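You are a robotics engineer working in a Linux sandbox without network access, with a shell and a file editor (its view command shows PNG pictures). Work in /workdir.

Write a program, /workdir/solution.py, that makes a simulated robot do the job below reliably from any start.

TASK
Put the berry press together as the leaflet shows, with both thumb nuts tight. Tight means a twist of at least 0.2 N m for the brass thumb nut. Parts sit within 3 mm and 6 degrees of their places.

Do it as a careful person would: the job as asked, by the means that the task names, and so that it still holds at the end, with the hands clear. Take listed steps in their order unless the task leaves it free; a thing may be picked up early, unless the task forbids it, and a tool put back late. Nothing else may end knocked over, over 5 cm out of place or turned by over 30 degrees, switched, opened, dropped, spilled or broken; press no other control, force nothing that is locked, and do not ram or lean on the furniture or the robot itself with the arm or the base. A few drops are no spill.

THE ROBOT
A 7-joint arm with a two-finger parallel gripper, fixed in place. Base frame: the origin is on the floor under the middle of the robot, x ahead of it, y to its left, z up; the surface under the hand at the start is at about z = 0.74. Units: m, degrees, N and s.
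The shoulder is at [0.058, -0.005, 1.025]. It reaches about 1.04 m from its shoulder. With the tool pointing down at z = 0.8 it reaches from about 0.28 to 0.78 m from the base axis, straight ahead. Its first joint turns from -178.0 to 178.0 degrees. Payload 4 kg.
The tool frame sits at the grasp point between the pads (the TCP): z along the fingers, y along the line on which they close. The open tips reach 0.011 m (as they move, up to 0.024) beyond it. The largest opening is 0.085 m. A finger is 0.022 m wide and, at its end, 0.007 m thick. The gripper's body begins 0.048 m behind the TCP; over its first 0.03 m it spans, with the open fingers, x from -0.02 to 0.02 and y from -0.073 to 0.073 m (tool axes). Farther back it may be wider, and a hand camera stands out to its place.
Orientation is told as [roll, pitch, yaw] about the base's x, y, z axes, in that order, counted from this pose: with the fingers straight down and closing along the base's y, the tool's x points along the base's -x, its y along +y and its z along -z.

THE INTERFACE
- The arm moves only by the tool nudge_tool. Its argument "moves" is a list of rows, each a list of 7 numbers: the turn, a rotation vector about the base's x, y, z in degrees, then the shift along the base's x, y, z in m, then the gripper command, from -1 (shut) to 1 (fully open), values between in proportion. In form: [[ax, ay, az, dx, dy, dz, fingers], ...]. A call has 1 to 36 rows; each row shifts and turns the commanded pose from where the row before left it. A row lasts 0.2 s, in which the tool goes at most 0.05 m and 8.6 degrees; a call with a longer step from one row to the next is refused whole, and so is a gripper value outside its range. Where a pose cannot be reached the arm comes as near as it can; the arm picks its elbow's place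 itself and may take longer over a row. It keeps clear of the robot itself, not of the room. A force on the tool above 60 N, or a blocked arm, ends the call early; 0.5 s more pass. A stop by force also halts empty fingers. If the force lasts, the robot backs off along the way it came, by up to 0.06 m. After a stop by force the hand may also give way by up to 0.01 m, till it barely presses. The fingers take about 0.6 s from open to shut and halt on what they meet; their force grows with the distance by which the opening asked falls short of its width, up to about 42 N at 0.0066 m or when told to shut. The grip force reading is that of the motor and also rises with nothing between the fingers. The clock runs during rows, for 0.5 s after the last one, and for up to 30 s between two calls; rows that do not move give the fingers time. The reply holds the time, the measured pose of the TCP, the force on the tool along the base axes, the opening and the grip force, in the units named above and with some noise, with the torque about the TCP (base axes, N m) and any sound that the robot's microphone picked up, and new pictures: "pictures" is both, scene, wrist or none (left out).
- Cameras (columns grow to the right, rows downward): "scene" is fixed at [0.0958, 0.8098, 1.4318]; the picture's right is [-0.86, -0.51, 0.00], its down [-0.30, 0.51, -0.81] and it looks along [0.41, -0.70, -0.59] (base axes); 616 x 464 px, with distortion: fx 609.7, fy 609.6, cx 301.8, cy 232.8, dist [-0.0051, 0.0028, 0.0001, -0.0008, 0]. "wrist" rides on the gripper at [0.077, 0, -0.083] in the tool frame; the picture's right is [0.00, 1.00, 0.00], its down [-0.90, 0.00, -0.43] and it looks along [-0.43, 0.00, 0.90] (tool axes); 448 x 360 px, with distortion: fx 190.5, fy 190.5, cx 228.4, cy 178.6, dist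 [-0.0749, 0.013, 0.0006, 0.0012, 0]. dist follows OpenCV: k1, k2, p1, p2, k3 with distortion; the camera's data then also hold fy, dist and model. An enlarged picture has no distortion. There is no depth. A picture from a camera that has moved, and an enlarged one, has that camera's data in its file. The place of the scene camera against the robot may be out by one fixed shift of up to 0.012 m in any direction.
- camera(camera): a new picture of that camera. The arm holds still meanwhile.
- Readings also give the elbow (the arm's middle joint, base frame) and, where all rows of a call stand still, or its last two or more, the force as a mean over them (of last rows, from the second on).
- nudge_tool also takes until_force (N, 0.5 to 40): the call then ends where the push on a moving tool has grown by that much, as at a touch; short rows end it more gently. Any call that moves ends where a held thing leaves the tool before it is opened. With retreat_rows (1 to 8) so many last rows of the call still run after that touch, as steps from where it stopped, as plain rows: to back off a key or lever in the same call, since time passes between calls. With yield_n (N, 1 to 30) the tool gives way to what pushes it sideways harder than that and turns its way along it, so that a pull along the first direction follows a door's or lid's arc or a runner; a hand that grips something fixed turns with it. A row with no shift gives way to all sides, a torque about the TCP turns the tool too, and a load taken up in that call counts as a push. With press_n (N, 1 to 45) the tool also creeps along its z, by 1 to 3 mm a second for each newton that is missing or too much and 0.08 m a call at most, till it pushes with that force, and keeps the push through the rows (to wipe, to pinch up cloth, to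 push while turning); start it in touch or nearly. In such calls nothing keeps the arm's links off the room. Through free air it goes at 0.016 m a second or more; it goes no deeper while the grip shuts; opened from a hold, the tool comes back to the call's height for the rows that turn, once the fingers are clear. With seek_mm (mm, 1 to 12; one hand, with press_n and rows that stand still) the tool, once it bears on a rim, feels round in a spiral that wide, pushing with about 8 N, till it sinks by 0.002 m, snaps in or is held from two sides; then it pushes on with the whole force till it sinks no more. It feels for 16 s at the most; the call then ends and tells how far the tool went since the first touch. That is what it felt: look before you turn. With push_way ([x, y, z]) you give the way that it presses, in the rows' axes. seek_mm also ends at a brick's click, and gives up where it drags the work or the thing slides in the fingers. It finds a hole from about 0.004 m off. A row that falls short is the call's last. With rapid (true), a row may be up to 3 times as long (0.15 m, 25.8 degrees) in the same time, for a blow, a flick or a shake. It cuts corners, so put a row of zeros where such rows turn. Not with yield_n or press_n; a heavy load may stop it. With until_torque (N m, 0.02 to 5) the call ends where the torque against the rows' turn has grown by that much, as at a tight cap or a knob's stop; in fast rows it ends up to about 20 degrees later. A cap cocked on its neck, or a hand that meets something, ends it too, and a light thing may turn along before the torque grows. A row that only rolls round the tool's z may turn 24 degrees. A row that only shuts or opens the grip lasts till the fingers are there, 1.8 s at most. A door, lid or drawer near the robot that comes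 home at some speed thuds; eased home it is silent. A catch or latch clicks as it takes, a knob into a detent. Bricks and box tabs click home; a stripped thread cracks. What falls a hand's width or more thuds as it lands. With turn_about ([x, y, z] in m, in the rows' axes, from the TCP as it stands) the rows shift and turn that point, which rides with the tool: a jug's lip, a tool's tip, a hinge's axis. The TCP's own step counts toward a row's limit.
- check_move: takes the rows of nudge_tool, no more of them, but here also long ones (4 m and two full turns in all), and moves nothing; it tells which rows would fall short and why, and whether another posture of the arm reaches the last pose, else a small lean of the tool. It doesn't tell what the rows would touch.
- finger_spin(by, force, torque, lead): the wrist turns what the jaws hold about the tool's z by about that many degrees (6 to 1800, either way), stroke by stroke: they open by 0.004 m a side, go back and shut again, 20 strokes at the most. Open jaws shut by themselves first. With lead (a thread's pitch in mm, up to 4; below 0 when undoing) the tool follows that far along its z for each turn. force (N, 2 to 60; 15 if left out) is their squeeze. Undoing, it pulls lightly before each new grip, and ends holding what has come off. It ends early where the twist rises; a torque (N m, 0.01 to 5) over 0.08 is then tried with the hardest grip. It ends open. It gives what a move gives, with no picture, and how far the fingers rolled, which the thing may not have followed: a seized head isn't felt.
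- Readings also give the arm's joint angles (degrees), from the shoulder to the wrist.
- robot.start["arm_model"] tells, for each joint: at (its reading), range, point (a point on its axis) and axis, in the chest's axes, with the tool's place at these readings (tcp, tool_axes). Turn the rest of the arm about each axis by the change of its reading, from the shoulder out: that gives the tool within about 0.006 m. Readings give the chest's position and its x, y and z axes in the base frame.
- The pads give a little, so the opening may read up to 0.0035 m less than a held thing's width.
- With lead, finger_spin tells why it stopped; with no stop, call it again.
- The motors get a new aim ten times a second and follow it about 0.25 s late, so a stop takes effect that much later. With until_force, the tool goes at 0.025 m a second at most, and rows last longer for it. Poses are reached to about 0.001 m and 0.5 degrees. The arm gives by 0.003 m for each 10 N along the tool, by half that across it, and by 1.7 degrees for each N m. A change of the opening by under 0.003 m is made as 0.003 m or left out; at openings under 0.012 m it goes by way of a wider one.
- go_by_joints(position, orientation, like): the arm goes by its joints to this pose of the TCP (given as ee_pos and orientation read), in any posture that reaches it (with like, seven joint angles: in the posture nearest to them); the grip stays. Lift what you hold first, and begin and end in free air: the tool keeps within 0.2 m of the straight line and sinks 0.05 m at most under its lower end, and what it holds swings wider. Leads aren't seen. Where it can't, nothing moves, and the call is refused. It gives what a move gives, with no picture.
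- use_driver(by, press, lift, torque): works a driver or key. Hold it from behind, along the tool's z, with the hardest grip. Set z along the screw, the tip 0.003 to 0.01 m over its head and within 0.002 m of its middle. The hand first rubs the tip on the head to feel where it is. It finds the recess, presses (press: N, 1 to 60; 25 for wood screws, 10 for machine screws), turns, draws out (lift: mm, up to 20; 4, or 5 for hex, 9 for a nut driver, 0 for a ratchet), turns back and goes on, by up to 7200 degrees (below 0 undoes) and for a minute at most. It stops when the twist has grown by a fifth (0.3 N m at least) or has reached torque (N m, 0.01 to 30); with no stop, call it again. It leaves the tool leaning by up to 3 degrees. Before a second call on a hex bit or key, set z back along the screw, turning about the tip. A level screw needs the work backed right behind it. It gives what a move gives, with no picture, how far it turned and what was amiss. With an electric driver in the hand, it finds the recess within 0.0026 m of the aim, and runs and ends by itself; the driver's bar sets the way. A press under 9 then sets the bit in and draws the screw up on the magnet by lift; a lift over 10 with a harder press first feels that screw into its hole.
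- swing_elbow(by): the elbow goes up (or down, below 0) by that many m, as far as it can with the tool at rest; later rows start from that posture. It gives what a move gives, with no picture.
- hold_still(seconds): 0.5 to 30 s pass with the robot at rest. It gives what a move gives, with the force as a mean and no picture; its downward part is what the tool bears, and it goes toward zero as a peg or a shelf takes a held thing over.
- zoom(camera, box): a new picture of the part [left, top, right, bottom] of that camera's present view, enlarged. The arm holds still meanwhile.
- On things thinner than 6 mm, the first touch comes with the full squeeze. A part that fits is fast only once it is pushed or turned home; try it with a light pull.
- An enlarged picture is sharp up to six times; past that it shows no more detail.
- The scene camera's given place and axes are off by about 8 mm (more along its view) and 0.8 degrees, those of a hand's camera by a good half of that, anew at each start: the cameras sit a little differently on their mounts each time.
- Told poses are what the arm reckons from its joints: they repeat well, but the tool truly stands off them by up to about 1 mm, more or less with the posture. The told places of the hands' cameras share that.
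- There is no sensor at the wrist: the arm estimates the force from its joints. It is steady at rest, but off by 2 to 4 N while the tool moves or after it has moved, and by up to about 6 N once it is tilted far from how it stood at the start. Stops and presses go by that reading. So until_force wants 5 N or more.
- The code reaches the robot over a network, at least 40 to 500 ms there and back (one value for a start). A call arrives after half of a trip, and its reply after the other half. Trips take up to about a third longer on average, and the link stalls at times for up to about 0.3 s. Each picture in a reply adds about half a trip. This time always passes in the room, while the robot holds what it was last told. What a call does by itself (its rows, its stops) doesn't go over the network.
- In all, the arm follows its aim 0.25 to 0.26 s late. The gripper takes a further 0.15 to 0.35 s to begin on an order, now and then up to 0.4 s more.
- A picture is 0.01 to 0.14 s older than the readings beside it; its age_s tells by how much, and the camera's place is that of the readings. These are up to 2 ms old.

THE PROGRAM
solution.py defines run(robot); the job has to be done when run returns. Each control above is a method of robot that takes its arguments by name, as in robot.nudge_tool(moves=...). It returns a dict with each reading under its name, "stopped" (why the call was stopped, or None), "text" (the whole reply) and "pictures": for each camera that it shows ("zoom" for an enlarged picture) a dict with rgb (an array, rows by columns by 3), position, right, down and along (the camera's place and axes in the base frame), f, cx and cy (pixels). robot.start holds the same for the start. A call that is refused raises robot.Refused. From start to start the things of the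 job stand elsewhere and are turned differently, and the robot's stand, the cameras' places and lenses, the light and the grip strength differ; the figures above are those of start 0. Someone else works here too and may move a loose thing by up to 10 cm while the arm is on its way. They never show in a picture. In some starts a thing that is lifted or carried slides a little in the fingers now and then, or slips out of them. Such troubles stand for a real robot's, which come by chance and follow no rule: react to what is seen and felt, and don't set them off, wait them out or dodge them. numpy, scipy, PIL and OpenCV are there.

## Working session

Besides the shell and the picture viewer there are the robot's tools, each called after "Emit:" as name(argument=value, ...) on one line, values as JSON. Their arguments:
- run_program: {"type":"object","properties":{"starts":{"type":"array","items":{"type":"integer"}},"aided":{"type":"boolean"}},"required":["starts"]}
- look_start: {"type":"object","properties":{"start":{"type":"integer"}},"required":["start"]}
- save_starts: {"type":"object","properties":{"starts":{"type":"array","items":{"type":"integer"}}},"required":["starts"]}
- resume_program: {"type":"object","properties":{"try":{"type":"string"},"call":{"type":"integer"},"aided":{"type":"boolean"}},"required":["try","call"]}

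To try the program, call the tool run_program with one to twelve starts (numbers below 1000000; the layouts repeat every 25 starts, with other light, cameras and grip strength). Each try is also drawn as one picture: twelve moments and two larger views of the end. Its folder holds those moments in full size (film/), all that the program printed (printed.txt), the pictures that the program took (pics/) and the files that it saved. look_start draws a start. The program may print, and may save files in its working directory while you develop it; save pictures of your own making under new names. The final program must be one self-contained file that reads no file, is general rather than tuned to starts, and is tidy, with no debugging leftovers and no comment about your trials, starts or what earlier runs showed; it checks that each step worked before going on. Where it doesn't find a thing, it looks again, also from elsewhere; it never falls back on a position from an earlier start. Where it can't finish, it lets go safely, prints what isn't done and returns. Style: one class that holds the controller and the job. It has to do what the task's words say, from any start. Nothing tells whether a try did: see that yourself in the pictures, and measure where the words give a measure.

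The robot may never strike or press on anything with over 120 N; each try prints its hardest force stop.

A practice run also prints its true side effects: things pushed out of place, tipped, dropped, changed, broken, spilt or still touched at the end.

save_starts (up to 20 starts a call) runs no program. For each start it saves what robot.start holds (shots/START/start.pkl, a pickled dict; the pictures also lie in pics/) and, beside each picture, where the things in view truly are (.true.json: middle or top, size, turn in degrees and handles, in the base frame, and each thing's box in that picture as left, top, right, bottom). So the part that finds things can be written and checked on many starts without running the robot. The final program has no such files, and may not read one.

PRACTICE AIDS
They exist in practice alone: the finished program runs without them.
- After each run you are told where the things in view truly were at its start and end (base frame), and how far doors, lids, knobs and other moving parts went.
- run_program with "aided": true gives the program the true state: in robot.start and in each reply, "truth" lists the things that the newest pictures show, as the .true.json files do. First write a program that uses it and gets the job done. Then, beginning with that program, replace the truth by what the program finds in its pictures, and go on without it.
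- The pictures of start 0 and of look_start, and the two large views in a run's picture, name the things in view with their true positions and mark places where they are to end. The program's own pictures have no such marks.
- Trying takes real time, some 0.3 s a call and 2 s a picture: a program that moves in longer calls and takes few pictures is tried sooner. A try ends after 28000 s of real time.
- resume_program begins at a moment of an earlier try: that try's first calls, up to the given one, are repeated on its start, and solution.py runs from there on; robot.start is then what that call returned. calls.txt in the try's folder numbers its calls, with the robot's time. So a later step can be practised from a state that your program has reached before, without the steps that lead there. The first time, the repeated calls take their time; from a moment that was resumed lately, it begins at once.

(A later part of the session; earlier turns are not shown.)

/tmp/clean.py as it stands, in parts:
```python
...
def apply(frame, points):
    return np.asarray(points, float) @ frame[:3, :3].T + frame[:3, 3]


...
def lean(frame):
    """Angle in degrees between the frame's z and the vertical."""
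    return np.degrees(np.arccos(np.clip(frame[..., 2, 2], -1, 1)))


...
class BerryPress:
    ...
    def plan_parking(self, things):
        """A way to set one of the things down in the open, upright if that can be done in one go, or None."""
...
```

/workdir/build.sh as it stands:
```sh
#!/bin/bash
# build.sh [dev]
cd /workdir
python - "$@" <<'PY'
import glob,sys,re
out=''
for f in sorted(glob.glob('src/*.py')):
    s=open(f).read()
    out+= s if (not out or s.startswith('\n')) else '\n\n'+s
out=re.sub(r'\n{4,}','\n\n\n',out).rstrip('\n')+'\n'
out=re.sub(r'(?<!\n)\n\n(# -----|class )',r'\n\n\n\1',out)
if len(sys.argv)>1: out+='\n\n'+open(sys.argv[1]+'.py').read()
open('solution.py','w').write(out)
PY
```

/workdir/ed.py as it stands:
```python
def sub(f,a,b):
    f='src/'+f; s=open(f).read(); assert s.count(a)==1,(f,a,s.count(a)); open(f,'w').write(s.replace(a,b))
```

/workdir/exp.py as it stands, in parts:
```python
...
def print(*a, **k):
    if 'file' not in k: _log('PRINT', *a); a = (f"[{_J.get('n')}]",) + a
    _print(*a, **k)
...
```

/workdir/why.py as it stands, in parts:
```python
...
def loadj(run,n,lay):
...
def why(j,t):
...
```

```bash
cd /workdir && sed -n 1300,1740p solution.py
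```

```text
        failures = sum((abs(grips.takes - tried) < [0.3, 0.3, 0.3, 0.012]).all((-2, -1)) for tried in self.grips_tried)
        costs = grips.costs + np.where(suits, lean_cost(at_goal), np.inf)[:, None] + 2 * np.maximum(failures - 1, 0)
        options = []
        for rank, thing in enumerate(things):
            sunk = max(self.table - lowest(thing.body, thing.frame), 0)  # a measuring error
            thing.frame = shift(z=sunk) @ thing.frame
            tools = thing.frame @ grips.takes
            total = costs + lean_cost(180 - lean(tools)) + self.twist_cost(tools) + 0.1 * rank
            usable = np.isfinite(total) & (lean(tools) > 118) & (abs(tools[..., 2, 1]) < 0.5)
            options += [(total[k, roll] + extra, rank, k, roll, gap) for k, roll in np.argwhere(usable)
                        for gap, extra in ((0.009, 0), (0.005, 1.5))]
        points = [self.obstacles(thing) for thing in things]
        hopeless = set()
        for _, rank, k, roll, gap in sorted(options):
            grip = Record(take=grips.takes[k, roll], hold=grips.holds[k], width=grips.widths[k])
            if k not in hopeless and self.can_take(things[rank], grip, gap, points[rank]):
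                goal = self.best_goal(kind, grip.hold, grip.width, goals, points[rank], seating)
                if goal is not None:
                    return Record(thing=things[rank], grip=grip, gap=gap, goal=goal)
                hopeless.add(k)
        return None

    def plan_parking(self, things):
        """A way to set one of the things down in the open, upright if that can be done in one go, or None."""
        for stances, thing in itertools.product(things[0].kind.rests, things):
            places = self.free_places(thing, stances)
            plan = places and self.plan([thing], places, False)
            if plan:
                return plan
        return None

    def plan_slide(self, thing):
        """The tool pose that presses on a thing's top and the shift that takes it into the open, or None."""
        skin, points = surface(thing.body, thing.frame), self.obstacles(thing)
        neighbours = cKDTree(points[points[:, 2] < self.table + 0.12, :2])
        spot = skin[np.argmin(np.hypot(*(skin - apply(thing.frame, thing.body.middle))[:, :2].T))]
        top = skin[np.hypot(*(skin - spot)[:, :2].T) < 0.014, 2].max()
        azimuth, radius = self.polar(pose(spot, TOOL_DOWN))[:2]
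        tools = [self.from_polar(azimuth, radius, 0, twist, inward=inward) @ shift(z=-tip_length(SLIDE_OPENING))
                 for inward in (0, -20) for twist in sorted(range(-150, 151, 30), key=abs)]
        tools = [shift(z=top - lowest(hand(SLIDE_OPENING), tool)) @ tool for tool in tools]
        ways = [way for far in (25, 45, 70, 100, 130, 170) for way in circle(far, 36, 0)
                if cv2.pointPolygonTest(self.table_top, (spot + way)[:2].tolist(), False) > 0
                and all(apart(shift(*way) @ thing.frame, used)[0] > 0.04 for used in self.places_used)]
        least = min(clearance(thing.body, thing.frame, points), 0) - 1.5 * MM

        def cost(way):
            room = neighbours.query((skin + way)[:, :2])[0].min()
            to_arm = np.hypot(*(spot + way - self.shoulder)[:2])
            return np.linalg.norm(way) + 12 * max(0.035 - room, 0) + 2 * max(to_arm - 0.65, 0)

        for way in sorted(ways, key=cost):
            steps = [shift(*part * way) for part in np.linspace(0, 1, int(np.linalg.norm(way) / 0.008))]
            if all(clearance(thing.body, step @ thing.frame, points) > least for step in steps):
                for tool in tools:
                    poses = [step @ tool for step in [shift(z=0.03), *steps]]
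                    if all(map(self.reachable, poses)) and self.hand_fits(SLIDE_OPENING, poses, points, MM):
                        return Record(thing=thing, tool=tool, way=way)
        return None

    def free_places(self, thing, stances):
        """Frames to set a thing down in on free table near it; lying, so that a leaning hand can stand it up."""
        def leaning(frame):
            return [shift(*frame[:3, 3]) @ turn(z=heading(-frame[:3, 2])) @ turn(y=-pitch) @ turn(z=180)
                    @ pose(axes=TOOL_DOWN) for pitch in (35, 55)]

        def cramped(frame):
            return any(clearance(hand(FULL_OPENING / 2), tool, points, MM) < 0 for tool in leaning(frame))

        kind, points = thing.kind, self.obstacles(thing)
        spots = np.array([self.from_polar(self.azimuth + azimuth, radius, self.table)[:3, 3]
                          for azimuth in range(-60, 61, 3) for radius in np.arange(0.36, 0.69, 0.03)])
        room = (cKDTree(points[points[:, 2] < self.table + 0.12, :2]).query(spots[:, :2])[0]
                - max(girth(kind.body, stance) for stance in stances))
        inside = np.array([cv2.pointPolygonTest(self.table_top, spot[:2].tolist(), True) for spot in spots])
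        to_press, to_thing, to_arm = (np.hypot(*(spots - place)[:, :2].T)
                                      for place in (self.press.frame[:3, 3], thing.frame[:3, 3], self.shoulder))
        cost = to_thing + 8 * np.maximum([0.06 - room, 0.03 - inside, 0.2 - to_press, to_arm - 0.6], 0).sum(0)
        chosen = []
        for k in np.argsort(cost):
            if inside[k] > 0 and room[k] > 0.015 and all(np.linalg.norm(spots[k] - spot) > 0.04 for spot in chosen):
                chosen.append(spots[k])
        frames = [shift(*spot) @ turn(z=yaw) @ stance
                  for spot in chosen[:14] for stance in stances for yaw in range(0, 360, 30)]
        frames = [frame for frame in frames if not any(
            apart(frame, used)[0] < 0.06 and frame[:3, 2] @ used[:3, 2] > 0.6 for used in self.places_used)]
        if abs(wrap(lean(stances[0]), 180)) < 1:
            return frames
        frames = sorted((frame for frame in frames if all(map(self.reachable, leaning(frame)))), key=cramped)
        return [frame @ turn(z=spin) for frame in frames for spin in range(0, 180, 2 * kind.period)]

    # ------------------------------------------------------------ handling

    def take(self, plan):
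        """Grips the thing of a plan. Returns False if a close look calls for a new plan."""
        thing, grip = plan.thing, plan.grip
        back = self.standoff(thing.body, grip.hold)
        self.opening = grip.width + 2 * plan.gap
        self.fly(thing.frame @ grip.take @ back)
        self.check_table(thing)
        view = self.look(apply(thing.frame, thing.body.corners))
        others = [other for other in self.things if other is not thing]
        askew = float(abs(wrap(lean(thing.frame), 90)) > 3 or lowest(thing.body, thing.frame) > self.table + 3 * MM)
        seen = max((refit([view], alike, others, 0.3 * askew) for alike in lookalikes(thing, True)),
                   key=lambda found: found.score * np.sqrt(found.shown))
        if seen.score < 0.45:
            seen = polish([view], thing, others, askew)
        if seen.score < 0.4:
            raise RuntimeError(f"the {thing.kind.name} is no longer where it was")
        distance, angle = apart(thing.frame @ grip.take, seen.frame @ grip.take)
        thing.frame = seen.frame
        if distance > 0.005 or angle > 10:
            return False
        self.grips_tried.append(grip.take)
        goal = thing.frame @ grip.take
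        self.correct(goal @ shift(z=0.65 * back[2, 3]), goal, speed=0.1, until_force=14)
        if apart(self.tool, goal)[0] > 0.004:
            raise RuntimeError(f"the fingers met something on the way to the {thing.kind.name}")
        x, _, z = apply(inverse(self.tool), goal[:3, 3])
        self.grip(0)
        if abs(self.width - grip.width) > 0.004:
            self.grip(grip.width + 2 * plan.gap)
            raise RuntimeError(f"the fingers did not close squarely on the {thing.kind.name}")
        self.things = others
        frames = [shift(x, 0, z) @ inverse(between(grip.hold, grip.take, part)) for part in (0, 0.5, 1)]
        self.load = Record(kind=thing.kind, body=thing.body, width=self.width, frame=frames[0],
                           unsquared=frames[1:] if apart(grip.hold, grip.take)[1] > 1 else [])
        return True

    def holding_at(self, frame, height=0.0):
        """The tool pose that holds the load so high over this frame."""
        return self.drawn_in(shift(z=height) @ frame @ inverse(self.load.frame))

    def let_go(self):
        """Opens and backs off. Returns the thing where it was left."""
        load, self.load = self.load, None
        thing = make_thing(load.kind, self.tool @ load.frame)
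        self.grip(max(self.opening, load.width + 2 * RELEASE_GAP))
        self.move(self.drawn_in(self.aim @ self.standoff(load.body, inverse(load.frame))), speed=0.08, still=1)
        self.things.append(thing)
        return thing

    def set_down(self, goal):
        """Stands the load on the table."""
        self.fly(self.holding_at(goal, 0.02))
        self.sight_load(self.look(apply(self.tool @ self.load.frame, self.load.body.corners)))
        self.correct(self.holding_at(goal, 0.008), speed=0.06)
        self.correct(self.holding_at(goal, -1.5 * MM), speed=0.012, until_force=10)
        thing = self.let_go()
        thing.frame = goal
        seen = refit([self.look(apply(goal, thing.body.corners))], thing, self.things)
        if seen.score < 0.4:
            raise RuntimeError(f"the {thing.kind.name} did not stay where it was set down")
        thing.frame = seen.frame

    def slide(self, plan):
        """Presses on a thing with the finger tips and draws it along."""
        self.opening = SLIDE_OPENING
        self.fly(self.drawn_in(shift(z=0.05) @ plan.tool))
        self.check_table(None)
        self.correct(shift(z=0.012) @ plan.tool, speed=0.06, until_force=14)
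        if self.move(shift(z=-0.012) @ plan.tool, speed=0.012, until_force=10):
            self.correct(shift(z=-0.004) @ self.tool, speed=0.02, still=1)
            self.move(shift(*plan.way) @ self.aim, speed=0.025, until_force=18)
        self.correct(self.drawn_in(shift(z=0.05) @ self.tool), speed=0.06)

    def rearrange(self, things):
        """Moves one of the things to where it is easy to take, or else a loose thing that hems them in.

        If none can be gripped, one is slid into the open, after which it has to be sought anew.
        """
        kind = things[0].kind
        skin = np.concatenate([surface(thing.body, thing.frame) for thing in things])
        near = [[other] for other in self.things
                if other.kind.sites and other.kind is not kind and clearance(other.body, other.frame, skin) < 0.025]
        plan = next(filter(None, map(self.plan_parking, [things, *near])), None)
        if plan is None:
            plan = next(filter(None, map(self.plan_slide, things)), None)
            if plan:
                self.places_used.append(plan.thing.frame)
                self.slide(plan)
            raise RuntimeError(f"no way was found to take the {kind.name} where it lay")
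        if self.take(plan):
            self.places_used.append(plan.goal)
            self.set_down(plan.goal)

    def put_aside(self):
        """Gets the load out of the hand, on a free place if it can."""
        load = self.load
        thing = make_thing(load.kind, self.tool @ load.frame)
        self.find_press([read_colours(self.look())], np.r_[self.press.frame[:2, 3], self.table])
        for stances in load.kind.rests:
            places = self.free_places(thing, stances)
            goal = self.best_goal(load.kind, inverse(load.frame), load.width, places, self.obstacles(),
                                  False, -2 * MM) if places else None
            if goal is not None:
                self.fly(self.holding_at(goal, 0.02))
                break
        drop = lowest(load.body, self.tool @ load.frame) - self.table + 0.003
        self.correct(shift(z=-drop) @ self.tool, speed=0.02, until_force=10)
        self.let_go()

    # ------------------------------------------------------------ fitting the parts

    def sight_seat(self, seat):
        """Measures the load and the press in one picture."""
        held = make_thing(self.load.kind, self.tool @ self.load.frame)
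        goal = self.press.frame @ seat
        view = self.look(np.concatenate([apply(held.frame, held.body.corners), apply(goal, held.body.corners),
                                         goal[:3, 3] + circle(50, 8, 0)]))
        self.sight_load(view)
        held.frame = self.tool @ self.load.frame
        self.sight_press(view, [held] + [thing for thing in self.things if thing is not self.press])

    def insert(self, seat):
        """Lowers the load into a seat, given in the pan's frame, until it bears there."""
        kind = self.load.kind

        def over(height):
            return self.holding_at(self.press.frame @ seat, height)

        def short():
            placed = inverse(self.press.frame @ seat) @ self.tool @ self.load.frame
            return (apply(placed, kind.body.middle) - kind.body.middle)[2]

        self.fly(over(kind.clear))
        self.sight_seat(seat)
        if not self.can_leave(kind, inverse(self.load.frame), self.load.width, self.press.frame @ seat,
                              self.obstacles(), True, -MM) or 180 - lean(over(0)) > 1.35 * kind.steepest:
            raise RuntimeError(f"the {kind.name} has shifted in the fingers")
        self.correct(*[over(height) for height in np.linspace(kind.clear - 0.004, kind.mouth + 0.011, 4)],
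                     speed=0.1, still=1, **({"until_force": 15} if kind is STAVE else {}))
        for _ in range(3):
            self.sight_seat(seat)
            for height in (0.007, 0.004):
                self.correct(over(kind.mouth + height), speed=0.02)
            self.correct(over(kind.mouth - 0.004), speed=0.012, until_force=kind.push)
            if short() < kind.mouth - 0.002 and kind is not NUT:
                self.move(over(0.004), speed=0.025, until_force=kind.push)
                self.move(over(-0.003), speed=0.012, until_force=kind.push)
            if short() < (kind.mouth + 0.002 if kind is NUT else 0.006):
                return
            self.correct(over(kind.mouth + 0.011), speed=0.05, still=1)
        raise RuntimeError(f"the {kind.name} does not go home")

    def spin(self, by, torque):
        """Turns the nut between the fingers, which end open. Returns whether it bore the torque."""
        self.note(self.robot.finger_spin(by=by, force=15, torque=torque, lead=NUT_LEAD))
        self.aim, self.opening = self.tool, self.width
        return "torque asked" in (self.reply["stopped"] or "")

    def tighten(self, nut):
        """Screws a nut that sits on its stud down until it is tight."""
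        def around(height):
            azimuth, radius, foot = self.polar(nut.frame @ pose(axes=TOOL_DOWN))[:3]
            return self.drawn_in(self.from_polar(azimuth, radius, foot + tip_length(0.027) + 0.003 + height))

        self.opening = 0.042
        self.fly(around(0.045))
        self.sight_seated(nut)
        self.correct(around(0.017), around(0), speed=0.1, until_force=14)
        if apart(self.tool, around(0))[0] > 0.004:
            raise RuntimeError("the fingers met something on the way to the nut")
        if not any(self.spin(720, TIGHT) for _ in range(5)):
            raise RuntimeError("the nut did not come tight")
        self.spin(120, 2 * TIGHT)  # a last firm twist, as far as the pads hold
        self.move(*[self.drawn_in(shift(z=height) @ self.aim) for height in (0.017, 0.05)], speed=0.08, still=1)

    def sight_seated(self, thing):
        """Measures the press and a thing that was left on it in one picture."""
        view = self.look(np.r_[apply(thing.frame, thing.body.corners), thing.frame[:3, 3] + circle(50, 8, 0)])
        self.sight_press(view, [other for other in self.things if other is not self.press])
        seen = max((refit([view], thing, self.things, 1.0, scale) for scale in (0.4, 1)), key=lambda seen: seen.score)
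        if seen.score < 0.42:
            raise RuntimeError(f"the {thing.kind.name} cannot be made out on the press")
        thing.frame = seen.frame

    def sits_in(self, seat, thing, height=0.0):
        """Whether the thing is in the seat, or no more than this height straight above it."""
        placed = inverse(self.press.frame @ seat.frame) @ thing.frame
        x, y, z = apply(placed, thing.body.middle) - thing.body.middle
        turned = thing.kind is HOOP and abs(wrap(heading(placed[:, 0]), HOOP.period)) > 5
        return (np.hypot(x, y) < 0.003 and -0.003 < z < height + 0.0035
                and lean(thing.frame) < 5 + height / 0.003 and not turned)

    def mark(self, seat, filled):
        """Notes whether a seat is filled and gives the press the shape that follows."""
        seat.filled = filled
        parts = list(PAN.body.parts)
        for kind, frame in ((other.kind, other.frame) for other in self.seats if other.filled):
            for part in kind.body.parts:
                parts.append(moved(part, frame))
                if kind is HOOP or kind is PLUNGER:  # they have play, so their edges do not tell where the pan is
                    parts[-1].edges = part.edges[:0]
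        self.press.body = shape(parts)

    def check_hoop(self):
        """Counts the hoop as loose again if it has been knocked askew while it can still be lifted off."""
        seat, above = (next(seat for seat in self.seats if seat.kind is kind) for kind in (HOOP, CROSSBAR))
        if seat.filled and not above.filled:
            self.mark(seat, False)
            askew = [thing for thing in self.search_seats(HOOP) if not self.sits_in(seat, thing)]
            self.things += askew
            self.mark(seat, not askew)

    def finish(self, seat, thing):
        """Tightens a nut, then looks whether the thing is in its seat and if so counts it as part of the press."""
        if thing.kind is NUT:
            self.tighten(thing)
        thing.frame = self.press.frame @ seat.frame
        self.sight_seated(thing)
        if not self.sits_in(seat, thing):
            raise RuntimeError(f"the {thing.kind.name} does not sit in its place")
        self.mark(seat, True)
        self.things = [other for other in self.things if other is not thing]
        self.places_used, self.grips_tried = [], []

    def draw_pan_near(self):
        """Slides the pan by its near rod if the far one is out of an upright hand's reach. Returns whether."""
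        def excess(frame):
            return max(self.overreach(pose(apply(frame, [x, 0, 0.206]), TOOL_DOWN)) for x in (-ROD, ROD))

        frame = self.press.frame
        if excess(frame) < 0:
            return False
        side = 180 * (frame[:3, 0] @ (frame[:3, 3] - self.shoulder) > 0)
        options = []
        for angle in (0, -20, 20, -40, 40):
            way = (frame @ turn(z=side + angle))[:3, 0]
            enough = [far for far in np.arange(0.006, 0.1, 0.002) if excess(shift(*way * far) @ frame) < -0.004]
            if enough:
                far = enough[0]
                passed = [shift(*way * part * far) @ frame for part in (0.5, 1)]
                blocking = [thing for thing in self.things if thing is not self.press and any(
                    clearance(self.press.body, at, surface(thing.body, thing.frame)) < 0.008 for at in passed)]
                if all(thing.kind.sites for thing in blocking):
                    options.append((far + 0.03 * len(blocking) + abs(angle) / 2000, way * (far + 0.007), blocking))
        if not options:
            raise RuntimeError("there is no room to draw the pan nearer")
        _, pull, blocking = min(options, key=lambda option: option[0])
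        if blocking:
            self.rearrange(blocking[:1])
            return True
        rod = min((turn(z=side) @ shift(ROD, 0, 0.14) @ turn(z=across) @ pose(axes=TOOL_DOWN) for across in (-90, 90)),
                  key=lambda hold: self.twist_cost(frame @ hold))
        self.opening = 0.032
        self.fly(self.drawn_in(shift(z=0.075) @ frame @ rod))
        self.check_table(self.press)
        self.sight_press(self.look(), [])
        goal = self.press.frame @ rod
        if self.correct(shift(z=0.06) @ goal, goal, speed=0.1, until_force=14):
            raise RuntimeError("the fingers met something on the way to the rod")
        self.grip(0)
        if abs(self.width - 0.014) < 0.003:
            self.move(shift(*pull) @ self.aim, speed=0.03, still=1)
            self.move(self.tool, speed=0.03)
            self.press.frame = shift(*(self.tool - goal)[:2, 3]) @ self.press.frame
        self.grip(0.032)
        self.move(self.drawn_in(shift(z=0.075) @ self.aim), speed=0.1, still=1)
        self.press.frame = levelled(polish(self.view_press(), self.press, self.things).frame, self.table)
        return True

    def next_seat(self):
        """The leaflet's order; of the pockets those by the rods come first, then the far ones."""
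        def rank(seat):
            by_rod = abs(seat.frame[1, 3]) < MM
            distance = np.linalg.norm((self.press.frame @ seat.frame)[:3, 3] - self.shoulder)
            return [kind is seat.kind for kind in PARTS].index(True), not by_rod, -distance

        return min((seat for seat in self.seats if not seat.filled), key=rank)

    def step(self):
        """Does the next thing that brings the press nearer to being whole."""
        if self.draw_pan_near():
            return
        seat = self.next_seat()
        kind, place = seat.kind, self.press.frame @ seat.frame
        things = sorted((thing for thing in self.things if thing.kind is kind),
                        key=lambda thing: apart(thing.frame, place)[0])
        if not things:
            raise RuntimeError(f"no {kind.name} was found")
        for other, thing in itertools.product(self.seats, things):
            if other.kind is kind and not other.filled and self.sits_in(other, thing, 0.012 * (kind is NUT)):
                self.view_press()
                self.finish(other, thing)
                return
        plan = self.plan(things, [place @ turn(z=angle) for angle in range(0, 360, kind.period)], True)
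        if plan is None:
            self.rearrange(things)
            return
        turned = inverse(self.press.frame) @ plan.goal
        if self.take(plan):
            self.insert(turned)
            if kind is NUT:
                self.spin(240, TIGHT)
            self.finish(seat, self.let_go())

    def clear_off(self):
        """Empties the hand and raises it over everything."""
        if self.load:
            self.put_aside()
        if self.width < 0.002 or self.opening == 0:
            self.grip(self.width + 2 * RELEASE_GAP)
        back = self.drawn_in(self.tool @ shift(z=-0.04))
        heights = np.linspace(back[2, 3], max(back[2, 3], self.table + 0.31), 7)[1:]
        self.correct(back, *[self.eased(self.polar(back), height, 110) for height in heights], speed=0.1)

    def assemble(self):
        """Works through the seats; after a setback it clears off and looks at everything again."""
        known, setbacks = False, []
        for _ in range(MOST_STEPS):
            filled = sum(seat.filled for seat in self.seats)
            if filled == len(self.seats) or setbacks.count(filled) >= MOST_SETBACKS:
                break
            try:
                if not known:
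                    if setbacks:
                        self.clear_off()
                    self.survey((0, 7, -7)[len(setbacks) % 3])
                    self.check_hoop()
                    known = True
                self.step()
            except Exception as trouble:
                print(f"Setback: {trouble}.")
                known = False
                setbacks.append(filled)
        try:
            self.clear_off()
        except Exception as trouble:
            print(f"The hand could not clear off: {trouble}.")
        left = [seat.kind.name for seat in self.seats if not seat.filled]
        print(f"Not fitted: {', '.join(left)}." if left else "The press is together and both nuts are tight.")


def run(robot):
    BerryPress(robot).assemble()
```

```bash
cd /workdir && cat why.py; cat t7.py; ls runs/048_start23 | head -30; ls runs/048_start23/*.pkl; ls shots; cat dsum.sh
```

```text
from dbg import *
from sim import Dry,Fake,KINDS
import collections,os
def loadj(run,n,lay):
    f=sorted(x for x in glob.glob(f'{run}/s0*.pkl') if int(x[-8:-4])>=n)[0]
    d=pickle.load(open(f,'rb')); j=Dry(Fake(lay)); j.log=[]; j.table=d['table']; j.things=[make_thing(KINDS[k],f) for k,f in d['things']]; j.press=j.things[0]
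    for s,fl in zip(j.seats,d['filled']):
        if fl: j.mark(s,True)
    d0=pickle.load(open(sorted(x for x in glob.glob(f'{run}/s0*.pkl') if int(x[-8:-4])>=33)[0],'rb'))
    j.table_top=cv2.convexHull(np.concatenate([apply(f,KINDS[k].body.corners) for k,f in d0['things']])[:,:2].astype(np.float32))
    j.aim=j.tool=d['view']['tool']; j.reply=dict(j.reply); j.reply['joint angles']=j.posture(j.tool)
    return j
def why(j,t):
    c=collections.Counter(); g=grips_of(t.kind); pts=j.obstacles(t); tools=t.frame@g.takes
    us=(lean(tools)>118)&(abs(tools[...,2,1])<.5)
    print('places',[len(j.free_places(t,r)) for r in t.kind.rests])
    for k,r in np.argwhere(us):
        grip=Record(take=g.takes[k,r],hold=g.holds[k],width=g.widths[k]); tool=tools[k,r]; key=(ROLLS[r],)
        if not j.reachable(tool): c[key+('unreach',)]+=1
        elif lowest(hand(grip.width),tool)<j.table+.002: c[key+('table',)]+=1
        elif not j.can_take(t,grip,.005,pts[:0]): c[key+('self',)]+=1
        elif not j.can_take(t,grip,.005,pts): c[key+('others',)]+=1
        else: c[key+('ok',)]+=1
    print(dict(sorted(c.items())))
if __name__=='__main__':
    j=loadj('runs/046_start7',229,7)
    for t in j.things:
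        if t.kind.name=='stave': print(t.frame[:3,2].round(2),apply(t.frame,t.body.middle).round(3)); why(j,t)
from why import *
for run,n,lay,fix in (('047_start7',415,7,0),('047_start7',415,7,1),('047_start7',581,7,1),('046_start2',181,2,0),('046_start5',379,5,0)):
    j=loadj('runs/'+run,n,lay); j.things=[t for t in j.things if t.kind.name!='stave' or lean(t.frame)>45]; t0=time.time()
    if fix:
        pp=j.plan_parking; j.plan_parking=lambda ts: pp(ts) if ts[0].kind.name=='stave' else None
    print(run,n,end=' ')
    def sl(p): j.log.append(f'slide{(p.way*1000).round()} lean{180-lean(p.tool):.0f}'); p.thing.frame=shift(*p.way)@p.thing.frame
    j.slide=sl
    for i in range(7):
        if j.next_seat().kind.name!='stave' or not any(t.kind.name=='stave' for t in j.things): break
        try: j.step()
        except RuntimeError as e: j.log.append('X')
    print(f'{time.time()-t0:.0f}s',*[x for x in j.log if x[0]!='!'])
calls.txt
film
film.png
log.txt
o036_take.jpg
o038_seat.jpg
o040_seat.jpg
o048_confirm.jpg
o053_take.jpg
o055_seat.jpg
o057_seat.jpg
o065_confirm.jpg
o070_take.jpg
o072_seat.jpg
o074_seat.jpg
o082_confirm.jpg
o087_take.jpg
o115_take.jpg
o117_seat.jpg
o119_seat.jpg
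o127_confirm.jpg
o132_take.jpg
o134_seat.jpg
o136_seat.jpg
o144_confirm.jpg
o149_take.jpg
o151_seat.jpg
o153_seat.jpg
o161_confirm.jpg
o166_take.jpg
runs/048_start23/s0002.pkl
runs/048_start23/s0004.pkl
runs/048_start23/s0006.pkl
runs/048_start23/s0008.pkl
runs/048_start23/s0010.pkl
runs/048_start23/s0012.pkl
runs/048_start23/s0014.pkl
runs/048_start23/s0016.pkl
runs/048_start23/s0018.pkl
runs/048_start23/s0020.pkl
runs/048_start23/s0023.pkl
runs/048_start23/s0025.pkl
runs/048_start23/s0027.pkl
runs/048_start23/s0029.pkl
runs/048_start23/s0031.pkl
runs/048_start23/s0033.pkl
runs/048_start23/s0034.pkl
runs/048_start23/s0038.pkl
runs/048_start23/s0040.pkl
runs/048_start23/s0048.pkl
runs/048_start23/s0050.pkl
runs/048_start23/s0051.pkl
runs/048_start23/s0055.pkl
runs/048_start23/s0057.pkl
runs/048_start23/s0065.pkl
runs/048_start23/s0067.pkl
runs/048_start23/s0068.pkl
runs/048_start23/s0072.pkl
runs/048_start23/s0074.pkl
runs/048_start23/s0082.pkl
runs/048_start23/s0084.pkl
runs/048_start23/s0085.pkl
runs/048_start23/s0092.pkl
runs/048_start23/s0094.pkl
runs/048_start23/s0096.pkl
runs/048_start23/s0098.pkl
runs/048_start23/s0100.pkl
runs/048_start23/s0102.pkl
runs/048_start23/s0104.pkl
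runs/048_start23/s0106.pkl
runs/048_start23/s0108.pkl
runs/048_start23/s0110.pkl
runs/048_start23/s0112.pkl
runs/048_start23/s0113.pkl
runs/048_start23/s0117.pkl
runs/048_start23/s0119.pkl
runs/048_start23/s0127.pkl
runs/048_start23/s0129.pkl
runs/048_start23/s0130.pkl
runs/048_start23/s0134.pkl
runs/048_start23/s0136.pkl
runs/048_start23/s0144.pkl
runs/048_start23/s0146.pkl
runs/048_start23/s0147.pkl
runs/048_start23/s0151.pkl
runs/048_start23/s0153.pkl
runs/048_start23/s0161.pkl
runs/048_start23/s0163.pkl
runs/048_start23/s0164.pkl
runs/048_start23/s0169.pkl
runs/048_start23/s0171.pkl
runs/048_start23/s0179.pkl
runs/048_start23/s0181.pkl
runs/048_start23/s0182.pkl
runs/048_start23/s0189.pkl
runs/048_start23/s0191.pkl
runs/048_start23/s0193.pkl
runs/048_start23/s0195.pkl
runs/048_start23/s0197.pkl
runs/048_start23/s0199.pkl
runs/048_start23/s0201.pkl
runs/048_start23/s0203.pkl
runs/048_start23/s0205.pkl
runs/048_start23/s0207.pkl
runs/048_start23/s0209.pkl
runs/048_start23/s0210.pkl
runs/048_start23/s0214.pkl
runs/048_start23/s0219.pkl
runs/048_start23/s0221.pkl
runs/048_start23/s0229.pkl
runs/048_start23/s0231.pkl
runs/048_start23/s0233.pkl
runs/048_start23/s0235.pkl
runs/048_start23/s0237.pkl
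runs/048_start23/s0239.pkl
runs/048_start23/s0241.pkl
runs/048_start23/s0243.pkl
runs/048_start23/s0245.pkl
runs/048_start23/s0247.pkl
runs/048_start23/s0249.pkl
runs/048_start23/s0257.pkl
runs/048_start23/s0259.pkl
runs/048_start23/s0261.pkl
runs/048_start23/s0263.pkl
runs/048_start23/s0265.pkl
runs/048_start23/s0267.pkl
runs/048_start23/s0269.pkl
runs/048_start23/s0271.pkl
runs/048_start23/s0273.pkl
runs/048_start23/s0275.pkl
runs/048_start23/s0277.pkl
runs/048_start23/s0285.pkl
runs/048_start23/s0287.pkl
runs/048_start23/s0289.pkl
runs/048_start23/s0291.pkl
runs/048_start23/s0293.pkl
runs/048_start23/s0295.pkl
runs/048_start23/s0297.pkl
runs/048_start23/s0299.pkl
runs/048_start23/s0301.pkl
runs/048_start23/s0303.pkl
runs/048_start23/s0305.pkl
runs/048_start23/s0313.pkl
runs/048_start23/s0315.pkl
runs/048_start23/s0317.pkl
runs/048_start23/s0319.pkl
runs/048_start23/s0321.pkl
runs/048_start23/s0323.pkl
runs/048_start23/s0325.pkl
runs/048_start23/s0327.pkl
runs/048_start23/s0329.pkl
runs/048_start23/s0331.pkl
runs/048_start23/s0333.pkl
runs/048_start23/s0341.pkl
runs/048_start23/s0343.pkl
runs/048_start23/s0345.pkl
runs/048_start23/s0347.pkl
runs/048_start23/s0349.pkl
runs/048_start23/s0351.pkl
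runs/048_start23/s0353.pkl
runs/048_start23/s0355.pkl
runs/048_start23/s0357.pkl
runs/048_start23/s0359.pkl
runs/048_start23/s0361.pkl
runs/048_start23/s0362.pkl
runs/048_start23/s0366.pkl
runs/048_start23/s0371.pkl
runs/048_start23/s0373.pkl
runs/048_start23/s0374.pkl
runs/048_start23/s0378.pkl
runs/048_start23/s0380.pkl
runs/048_start23/s0388.pkl
runs/048_start23/s0390.pkl
runs/048_start23/s0391.pkl
runs/048_start23/s0398.pkl
runs/048_start23/s0400.pkl
runs/048_start23/s0402.pkl
runs/048_start23/s0404.pkl
runs/048_start23/s0406.pkl
runs/048_start23/s0408.pkl
runs/048_start23/s0410.pkl
runs/048_start23/s0412.pkl
runs/048_start23/s0414.pkl
runs/048_start23/s0416.pkl
runs/048_start23/s0418.pkl
runs/048_start23/s0419.pkl
runs/048_start23/s0423.pkl
runs/048_start23/s0425.pkl
runs/048_start23/s0433.pkl
runs/048_start23/s0435.pkl
runs/048_start23/s0436.pkl
runs/048_start23/s0440.pkl
runs/048_start23/s0442.pkl
runs/048_start23/s0450.pkl
runs/048_start23/s0452.pkl
runs/048_start23/s0453.pkl
runs/048_start23/s0460.pkl
runs/048_start23/s0462.pkl
runs/048_start23/s0464.pkl
runs/048_start23/s0466.pkl
runs/048_start23/s0468.pkl
runs/048_start23/s0470.pkl
runs/048_start23/s0472.pkl
runs/048_start23/s0474.pkl
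runs/048_start23/s0476.pkl
runs/048_start23/s0478.pkl
runs/048_start23/s0480.pkl
runs/048_start23/s0482.pkl
runs/048_start23/s0484.pkl
runs/048_start23/s0485.pkl
runs/048_start23/s0490.pkl
runs/048_start23/s0491.pkl
runs/048_start23/s0498.pkl
runs/048_start23/s0500.pkl
runs/048_start23/s0502.pkl
runs/048_start23/s0504.pkl
runs/048_start23/s0506.pkl
runs/048_start23/s0508.pkl
runs/048_start23/s0510.pkl
runs/048_start23/s0512.pkl
runs/048_start23/s0514.pkl
runs/048_start23/s0516.pkl
runs/048_start23/s0518.pkl
runs/048_start23/s0520.pkl
runs/048_start23/s0522.pkl
runs/048_start23/s0523.pkl
runs/048_start23/s0527.pkl
runs/048_start23/s0529.pkl
runs/048_start23/s0537.pkl
runs/048_start23/s0539.pkl
runs/048_start23/s0540.pkl
runs/048_start23/s0544.pkl
runs/048_start23/s0546.pkl
runs/048_start23/s0554.pkl
runs/048_start23/s0561.pkl
runs/048_start23/s0563.pkl
runs/048_start23/s0564.pkl
runs/048_start23/s0571.pkl
runs/048_start23/s0573.pkl
runs/048_start23/s0575.pkl
runs/048_start23/s0577.pkl
runs/048_start23/s0579.pkl
runs/048_start23/s0581.pkl
runs/048_start23/s0583.pkl
runs/048_start23/s0585.pkl
runs/048_start23/s0587.pkl
runs/048_start23/s0589.pkl
runs/048_start23/s0591.pkl
runs/048_start23/s0592.pkl
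runs/048_start23/s0596.pkl
runs/048_start23/s0598.pkl
runs/048_start23/s0606.pkl
runs/048_start23/s0613.pkl
0
1
10
1041
11
1142
12
13
14
15
16
17
18
19
2
2307
3
3106
327
4
5
6
7
8
9
#!/bin/bash
# dsum.sh RUNDIR : short summary of a drop-stress run
grep -E "DROP|ODD|TRUE|slide|PRINT|passed i" $1/log.txt | grep -v "ODD \[\]\|TRUE \[\]\|Setback: DROP" | sed -E 's/ t=[0-9]+ r=[0-9]+//; s/oak //g' | cut -c1-170 | awk '!seen[substr($0,index($0," "))]++' | tail -${2:-12}
```

```bash
cd /workdir && sed -n 355,503p solution.py
```

```text
    prop = np.array([[8, 0], [195, 0], [142, 255]])
    return shape([prism(rectangle(421, 297) + [0, 148.5], -2, 0, at=LEAFLET_FACE),
                  prism(prop, -205, 205, at=turn(z=90) @ turn(x=90), drawn="")])


# ---------------------------------------------------------------- how each thing looks, is held and is fitted

def lattice(xs, ys, zs):
    """All points with these coordinates, which are given in mm."""
    return np.array(list(itertools.product(xs, ys, zs))) * MM


def circle(radius, count, height):
    """Points on a level circle that is given in mm."""
    return np.c_[ring(radius, count), np.full(count, height)] * MM


def on_leaflet(*spots):
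    """Points of the leaflet's face, given in mm from the middle of its lower edge."""
    return apply(LEAFLET_FACE, np.c_[spots, np.zeros(len(spots))] * MM)


def site(at, across, width, sideways, heights, cost=0.0, tipped=0):
    """A place to grip: its point, the closing line's angle from y, the width there and the face touched.

    All of these are given for the thing as it is once tipped about its x by so many degrees.
    """
    frame = turn(x=-tipped) @ shift(*np.array(at) * MM) @ turn(z=across) @ pose(axes=TOOL_DOWN)
    face = lattice(np.arange(-sideways, sideways + 1, 2), [0], at[2] - np.arange(heights[0], heights[1] + 1, 2))
    return Record(frame=frame, width=width * MM, face=face, cost=cost)


def make_kind(name, body, period, materials, probes, lying=(), leaning=(), overturned=(), raised=(), flips=(),
              sites=(), **fitting):
    """A kind of thing.

    period: the turn about z after which it looks the same. probes: (material, weight, points in or
    around it). lying, leaning, overturned: its other attitudes, on its side, against something and
    on its head. raised: heights on the stand. fitting: its seats in the pan's frame, how far above
    one it first touches (mouth) and is clear of everything (clear), the push for it and the steepest
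    hand for it. Of the result, rests holds groups of frames to set it down in, the best group first.
    """
    def resting(attitudes, heights):
        return [shift(*-apply(at, body.middle)[:2], height * MM - lowest(body, at)) @ at
                for at in attitudes for height in heights]

    level = [np.eye(4), *lying]
    stances = [np.eye(4)] + resting(level, (0, *raised))[1:]
    rests = [group for group in (stances[:1], resting(lying, [0]), resting(overturned, [0])) if group]
    return Record(name=name, body=body, period=period, materials=materials, probes=probes, stances=stances,
                  awkward=resting(level + list(leaning), (0, 13, 26, 38)), rests=rests, flips=flips, sites=sites,
                  grips=None, **fitting)


PAN = make_kind(
    "pan", pan_shape(), 180, ["paint", "brass", "steel"],
    [("paint", 0.5, circle(72, 12, 25)), ("paint", 0.2, lattice((-98, 98), (-9, 9), [14])),
     ("paint", -0.3, circle(100, 10, 12))])
LEAFLET = make_kind(
    "leaflet", leaflet_shape(), 360, ["paint", "brass", "steel", "wood", "oak"],
    [("paint", 0.45, on_leaflet((20, 42), (50, 25), (72, 34), (121, 70), (177, 73), (52, 103), (-150, 87))),
     ("any", 0.3, on_leaflet((-200, 4), (-150, 25), (-50, 25), (50, 60), (150, 50), (150, 85), (200, 4))),
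     ("any", -0.25, np.r_[lattice((-200, -100, 0, 100, 200), [-12], [0]), lattice((-222, 222), (0, 15), [0])])])
STAND = make_kind(
    "stand", stand_shape(), 180, ["wood", "steel", "brass"],
    [("wood", 0.6, lattice((-95, -50, 0, 50, 95), (-37, 0, 37), [14])),
     ("wood", -0.4, np.r_[lattice((-85, -30, 30, 85), (-54, 54), [12]), lattice((-114, 114), (-30, 0, 30), [12])])])
STAVE = make_kind(
    "stave", stave_shape(), 180, ["oak", "brass", "steel"],
    [("oak", 0.6, lattice((-11, 11), [0], (14, 32, 52, 72, 88))),
     ("oak", -0.4, np.r_[lattice((-24, 24), [0], (25, 75)), lattice((-9, 9), (-14, 14), (25, 75)),
                         lattice([0], [0], (-8, 108))])],
    lying=[turn(x=90), turn(y=90)], raised=(12, 24.5), flips=[turn(y=180)],
    leaning=[turn(**{axis: angle}) for axis in "xy" for angle in (15, 30, 45, 60, 75)],
    sites=[site((0, 0, z), across, width, sideways, (3, 81), cost + abs(z - 72) / 60)
           for z in (72, 56, 40) for across, width, sideways, cost in ((0, 14, 16, 0), (90, 34, 6, 0.2))],
    seats=[turn(z=angle) @ shift(0.053, 0, 0.014) @ turn(z=90) for angle in range(0, 360, 45)],
    mouth=0.024, clear=0.112, push=14, steepest=31)
HOOP = make_kind(
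    "hoop", hoop_shape(), 180, ["steel", "brass"],
    [("steel", 0.4, circle(59, 16, 7)), ("any", 0.2, lattice([0], (-76, -68, 68, 76), [8])),
     ("any", -0.2, circle(42, 8, 6)), ("any", -0.2, circle(74, 8, 6))],
    leaning=[turn(z=-angle) @ turn(x=slope) @ turn(z=angle) for slope in (10, 20, 32) for angle in range(0, 180, 45)],
    sites=[site((0, y, 8), 90, 12, 6, (2, 14), abs(y) / 20 - 3.7) for y in (-78, -75, 75, 78)]
    + [site((*ring(58.7, 8, 0)[k], 8), 45 * k + 90, 2.4, 16, (0, 16), 4) for k in (0, 1, 3, 4, 5, 7)],
    seats=[shift(z=0.096)], mouth=0.018, clear=0.045, push=14, steepest=31)
PLUNGER = make_kind(
    "plunger", plunger_shape(), 15, ["wood", "oak", "steel", "brass"],
    [("wood", 0.35, circle(35, 10, 8)), ("wood", 0.2, lattice([0], [0], (35, 55, 75))),
     ("wood", -0.3, circle(52, 10, 6)), ("wood", -0.15, circle(22, 6, 70))],
    lying=[turn(x=110)], leaning=[turn(x=angle) for angle in (12, 25, 40, 90)],
    sites=[site((0, 0, z), across, 22.6, 0, (20, 100), (88 - z) / 30)
           for z in (88, 60) for across in range(0, 180, 30)],
    seats=[shift(z=0.038)], mouth=0.076, clear=0.1, push=12, steepest=31)
CROSSBAR = make_kind(
    "crossbar", crossbar_shape(), 180, ["paint", "steel", "brass"],
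    [("paint", 0.6, lattice((-98, -78, -58, -25, 25, 58, 78, 98), (-6, 6), [8])),
     ("paint", -0.4, np.r_[lattice((-90, -30, 30, 90), (-22, 22), [6]), lattice((-115, 115), [0], [6])])],
    lying=[turn(x=90)], leaning=[turn(y=slope) @ turn(x=roll) for slope in (-20, -10, 10, 20) for roll in (0, 90)],
    sites=[site((0, 0, 8), 0, 25, 20, (0, 14)), site((0, 0, 17), 0, 25, 4, (0, 22), 1),
           site((0, 0, 33), 90, 12, 0, (23, 43), 5), site((0, 0, 26), 90, 24, 0, (14, 22), 6)]
    + [site((x, -6.8, 0), 0, 13.6, 12, (-12, 12), 2, tipped=90) for x in (-25, 25)],
    seats=[shift(z=0.146)], mouth=0.023, clear=0.045, push=14, steepest=31)
NUT = make_kind(
    "nut", nut_shape(), 15, ["brass", "oak", "steel"],
    [("brass", 0.6, circle(9, 6, 10)), ("any", -0.4, circle(21, 8, 6))],
    lying=[turn(x=90)], leaning=[turn(x=angle) for angle in (25, 55)], overturned=[turn(x=180)], raised=(12,),
    flips=[turn(x=180)],
    sites=[site((0, 0, z), across, 27, 0, (4, 14), cost)  # the low ones serve to tip it back from upside down
           for z, cost in ((9, 0), (2.2, 1), (0, 1)) for across in range(0, 180, 30)],
    seats=[shift(x, 0, 0.16) for x in (-ROD, ROD)], mouth=0.01, clear=0.035, push=10, steepest=3)
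PARTS = (STAVE, HOOP, PLUNGER, CROSSBAR, NUT)


def grips_of(kind):
    """Ways to hold a thing: the tool in its frame once it holds it (holds) and as it closes (takes).

    The two differ where the hand leans across its closing line and the pads square the thing up,
    for which the higher finger has to bite some way down the thing's side.
    """
    if kind.grips is None:
        rolls, slants = np.array([turn(x=roll) for roll in ROLLS]), np.abs(ROLLS)
        takes, widths, sizes, costs = [], [], [], []
        for place, pitch, side in itertools.product(kind.sites, range(-180, 180, 15), (0, 180)):
            attitude = turn(y=pitch) @ turn(z=side)
            x, _, z = apply(inverse(attitude), place.face).T
            for slide, depth in itertools.product((0, -7 * MM, 7 * MM) if pitch % 90 else (0,),
                                                  np.array([16, 10, 5.5, 2, -2, -5]) * MM):
                touched = (abs(x - slide) < 0.0111) & (z < depth) & (z > depth - 0.038)
                size = np.sqrt(place.face[touched].var(0).sum()) if touched.sum() > 2 else 0
                if size > 1.5 * MM:
                    takes.append(place.frame @ attitude @ rolls @ shift(slide, 0, depth - tip_length(place.width)))
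                    widths.append(place.width)
                    sizes.append(size)
                    unseen = apply(inverse(takes[-1][0]), kind.body.middle)[0] < -0.045
                    bite = depth - z[touched].min() - place.width / 2 * np.sin(np.radians(slants))
                    costs.append(place.cost + 6 * MM / size + abs(slide) / 0.02 + 1.2 * unseen
                                 + np.where((bite > 3 * MM) | (slants == 0), slants / 2, np.inf))
        kind.grips = Record(takes=np.array(takes), holds=np.array(takes)[:, 0], widths=widths,
                            firm=np.array(sizes) > 3 * MM, costs=np.array(costs))
    return kind.grips


def lean_cost(angle):
    """How unwelcome it is that the hand leans by so many degrees."""
    return angle / 30 + (angle / 35) ** 2


# ---------------------------------------------------------------- pictures
```

```bash
cd /workdir && cat > t12.py <<'E'
from why import *
for n in (210,249,277,305,333):
    j=loadj('runs/048_start23',n,3)
    for t in j.things:
        if t.kind.name=='stave' and lean(t.frame)>45:
            print(n,t.frame[:3,:3].T.round(2).tolist(),apply(t.frame,t.body.middle).round(3)); why(j,t)
            pl=j.plan_parking([t]); print('parking',bool(pl))
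E
timeout 550 python t12.py; ./dsum.sh runs/048_start23 30
```

```text
210 [[-0.0, 0.0, 1.0], [0.22, -0.98, 0.0], [0.98, 0.22, 0.0]] [0.694 0.017 0.757]
places [168, 114]
{(-15, 'ok'): 124, (-15, 'others'): 69, (-15, 'self'): 13, (-15, 'table'): 76, (-15, 'unreach'): 618, (-8, 'ok'): 138, (-8, 'others'): 24, (-8, 'self'): 15, (-8, 'table'): 56, (-8, 'unreach'): 667, (0, 'ok'): 48, (0, 'others'): 25, (0, 'self'): 22, (0, 'table'): 21, (0, 'unreach'): 784, (8, 'ok'): 92, (8, 'others'): 1, (8, 'self'): 18, (8, 'table'): 38, (8, 'unreach'): 751, (15, 'ok'): 89, (15, 'others'): 51, (15, 'self'): 22, (15, 'table'): 63, (15, 'unreach'): 675}
parking False
249 [[0.0, -0.0, 1.0], [0.25, -0.97, -0.0], [0.97, 0.25, 0.0]] [ 0.689 -0.004  0.757]
places [168, 110]
{(-15, 'ok'): 145, (-15, 'others'): 30, (-15, 'self'): 13, (-15, 'table'): 70, (-15, 'unreach'): 642, (-8, 'ok'): 142, (-8, 'others'): 32, (-8, 'self'): 14, (-8, 'table'): 60, (-8, 'unreach'): 652, (0, 'ok'): 121, (0, 'self'): 17, (0, 'table'): 28, (0, 'unreach'): 734, (8, 'ok'): 97, (8, 'self'): 17, (8, 'table'): 39, (8, 'unreach'): 747, (15, 'ok'): 90, (15, 'self'): 17, (15, 'table'): 47, (15, 'unreach'): 746}
parking False
277 [[-0.0, 0.0, 1.0], [0.24, -0.97, 0.0], [0.97, 0.24, 0.0]] [ 0.684 -0.022  0.757]
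places [168, 108]
{(-15, 'ok'): 150, (-15, 'others'): 37, (-15, 'self'): 18, (-15, 'table'): 75, (-15, 'unreach'): 620, (-8, 'ok'): 181, (-8, 'self'): 11, (-8, 'table'): 60, (-8, 'unreach'): 648, (0, 'ok'): 131, (0, 'self'): 18, (0, 'table'): 29, (0, 'unreach'): 722, (8, 'ok'): 100, (8, 'self'): 17, (8, 'table'): 41, (8, 'unreach'): 742, (15, 'ok'): 98, (15, 'self'): 17, (15, 'table'): 44, (15, 'unreach'): 741}
parking False
305 [[-0.0, 0.0, 1.0], [0.24, -0.97, 0.0], [0.97, 0.24, 0.0]] [ 0.665 -0.036  0.757]
places [168, 108]
{(-15, 'ok'): 197, (-15, 'self'): 24, (-15, 'table'): 83, (-15, 'unreach'): 596, (-8, 'ok'): 202, (-8, 'self'): 9, (-8, 'table'): 66, (-8, 'unreach'): 623, (0, 'ok'): 153, (0, 'self'): 7, (0, 'table'): 32, (0, 'unreach'): 708, (8, 'ok'): 116, (8, 'self'): 17, (8, 'table'): 45, (8, 'unreach'): 722, (15, 'ok'): 104, (15, 'self'): 31, (15, 'table'): 55, (15, 'unreach'): 710}
parking False
333 [[-0.0, -0.0, 1.0], [0.24, -0.97, -0.0], [0.97, 0.24, 0.0]] [ 0.643 -0.026  0.757]
places [168, 108]
{(-15, 'ok'): 146, (-15, 'others'): 68, (-15, 'self'): 27, (-15, 'table'): 94, (-15, 'unreach'): 565, (-8, 'ok'): 184, (-8, 'others'): 18, (-8, 'self'): 18, (-8, 'table'): 72, (-8, 'unreach'): 608, (0, 'ok'): 150, (0, 'self'): 2, (0, 'table'): 32, (0, 'unreach'): 716, (8, 'ok'): 135, (8, 'table'): 45, (8, 'unreach'): 720, (15, 'ok'): 121, (15, 'others'): 16, (15, 'self'): 29, (15, 'table'): 66, (15, 'unreach'): 668}
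parking False
[88] DROP stave (698.7,39.8,776.3 r[-0.2, 0.0, 178.4])
[110] ODD [('stave', [760, 40, 757], 90, 0.65)]
[110] TRUE [('stave', [0.761, 0.04, 0.757], 90)]
[185] DROP stave (669.3,-4.6,804.5 r[-3.6, 89.9, 3.8])
[207] ODD [('stave', [694, 17, 757], 90, 0.64)]
[207] TRUE [('stave', [0.695, 0.017, 0.757], 90)]
[219] slide stave (645.5,6.0,756.9 r[-120.6, -13.4, -120.6]) tool (696.0,16.6,798.4 r[180.0, 2.3, 0.0]) way [ -6. -24.   0.]
[226] PRINT Setback: no way was found to take the stave where it lay.
[247] ODD [('stave', [689, -4, 757], 90, 0.65)]
[247] TRUE [('stave', [0.689, -0.004, 0.757], 90)]
[247] slide stave (640.1,-16.1,756.9 r[-119.6, -15.1, -119.6]) tool (690.2,-4.1,798.4 r[180.0, -0.6, 0.0]) way [ -6. -24.   0.]
[275] ODD [('stave', [684, -22, 757], 90, 0.65)]
[275] TRUE [('stave', [0.684, -0.022, 0.757], 90)]
[275] slide stave (635.1,-34.5,756.9 r[-119.8, -14.8, -119.8]) tool (685.2,-22.7,798.4 r[180.0, -3.3, 0.0]) way [-20. -14.   0.]
[303] ODD [('stave', [665, -36, 757], 90, 0.65)]
[303] TRUE [('stave', [0.665, -0.036, 0.757], 90)]
[303] slide stave (616.3,-47.8,756.9 r[-119.9, -14.6, -119.9]) tool (666.5,-36.2,798.4 r[179.9, -5.4, 0.0]) way [-23.  11.   0.]
[331] ODD [('stave', [643, -26, 757], 90, 0.64)]
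[331] TRUE [('stave', [0.643, -0.026, 0.757], 90)]
[331] slide stave (594.3,-38.0,756.9 r[-119.8, -14.8, -119.8]) tool (644.5,-26.1,798.4 r[180.0, -4.0, 0.0]) way [-18. -18.   0.]
[359] ODD [('stave', [627, -42, 757], 90, 0.64)]
[359] TRUE [('stave', [0.627, -0.042, 0.757], 90)]
[394] DROP hoop (612.8,-224.3,763.7 r[-0.0, 0.2, 95.1])
[456] DROP crossbar (813.0,-323.4,760.7 r[0.7, -0.2, 116.3])
[490] PRINT Setback: the crossbar has shifted in the fingers.
[567] DROP nut (404.1,-361.4,763.7 r[-0.3, 0.2, 55.7])
[614] PRINT The press is together and both nuts are tight.
```

```bash
cd /workdir && python - <<'E'
from ed import sub
sub('g_plan.py','for spin in range(0, 180, 2 * kind.period)]','for spin in range(0, 360, max(kind.period, 30))]')
E
./build.sh; cat dbg.py | head -20; timeout 550 python t12.py | grep -v "^{"
```

```text
import pickle,sys,glob,time
open('/tmp/all.py','w').write(''.join(open(f).read()+'\n' for f in sorted(glob.glob('/workdir/src/*.py')))); exec(compile(open('/tmp/all.py').read(),'/tmp/all.py','exec'))
from mont import mont
def draw(view,items,k=2,crop=False,colour=(255,255,0),im=None):
    im=cv2.resize(view.rgb[...,::-1],None,fx=k,fy=k,interpolation=cv2.INTER_CUBIC).copy() if im is None else im; allp=[]
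    for i,(b,f) in enumerate(items):
        l=outline(view,b,f,[o for j,o in enumerate(items) if j!=i],spacing=5/k)
        for p in l.pixels: cv2.circle(im,tuple(int(round(v*16)) for v in (p+.5)*k-.5),10,colour,-1,cv2.LINE_AA,4)
        allp+=list(l.pixels)
    if crop and allp:
        a=np.maximum(np.min(allp,0)*k-20,0).astype(int);b=(np.max(allp,0)*k+20).astype(int); im=im[a[1]:b[1],a[0]:b[0]]
    return im
def shapefit(views,build,par,frame,free=None,reaches=(12,6,3,2,2),posefree=(0,1,5),vs=0.0003):
    names=[k for k in par if free is None or k in free]; n=len(names); m=len(posefree)
    x=np.r_[[par[k] for k in names],np.zeros(m+3*len(views))]; x0=x.copy()
    def un(x):
        b=build(Record(**{**par,**dict(zip(names,x))})); s=np.zeros(6); s[list(posefree)]=x[n:n+m]*np.array([MM]*3+[0.01]*3)[list(posefree)]
        return b,[shift(*(t*MM))@nudged(frame,s) for t in x[n+m:].reshape(-1,3)],nudged(frame,s)
    for reach in reaches:
        b,F,_=un(x); lines=[find_edges(outline(v,b,f,spacing=3),reach) for v,f in zip(views,F)]
210 [[-0.0, 0.0, 1.0], [0.22, -0.98, 0.0], [0.98, 0.22, 0.0]] [0.694 0.017 0.757]
places [168, 228]
parking True
249 [[0.0, -0.0, 1.0], [0.25, -0.97, -0.0], [0.97, 0.25, 0.0]] [ 0.689 -0.004  0.757]
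places [168, 220]
parking True
277 [[-0.0, 0.0, 1.0], [0.24, -0.97, 0.0], [0.97, 0.24, 0.0]] [ 0.684 -0.022  0.757]
places [168, 216]
parking True
305 [[-0.0, 0.0, 1.0], [0.24, -0.97, 0.0], [0.97, 0.24, 0.0]] [ 0.665 -0.036  0.757]
places [168, 216]
parking True
333 [[-0.0, -0.0, 1.0], [0.24, -0.97, -0.0], [0.97, 0.24, 0.0]] [ 0.643 -0.026  0.757]
places [168, 216]
parking True
```

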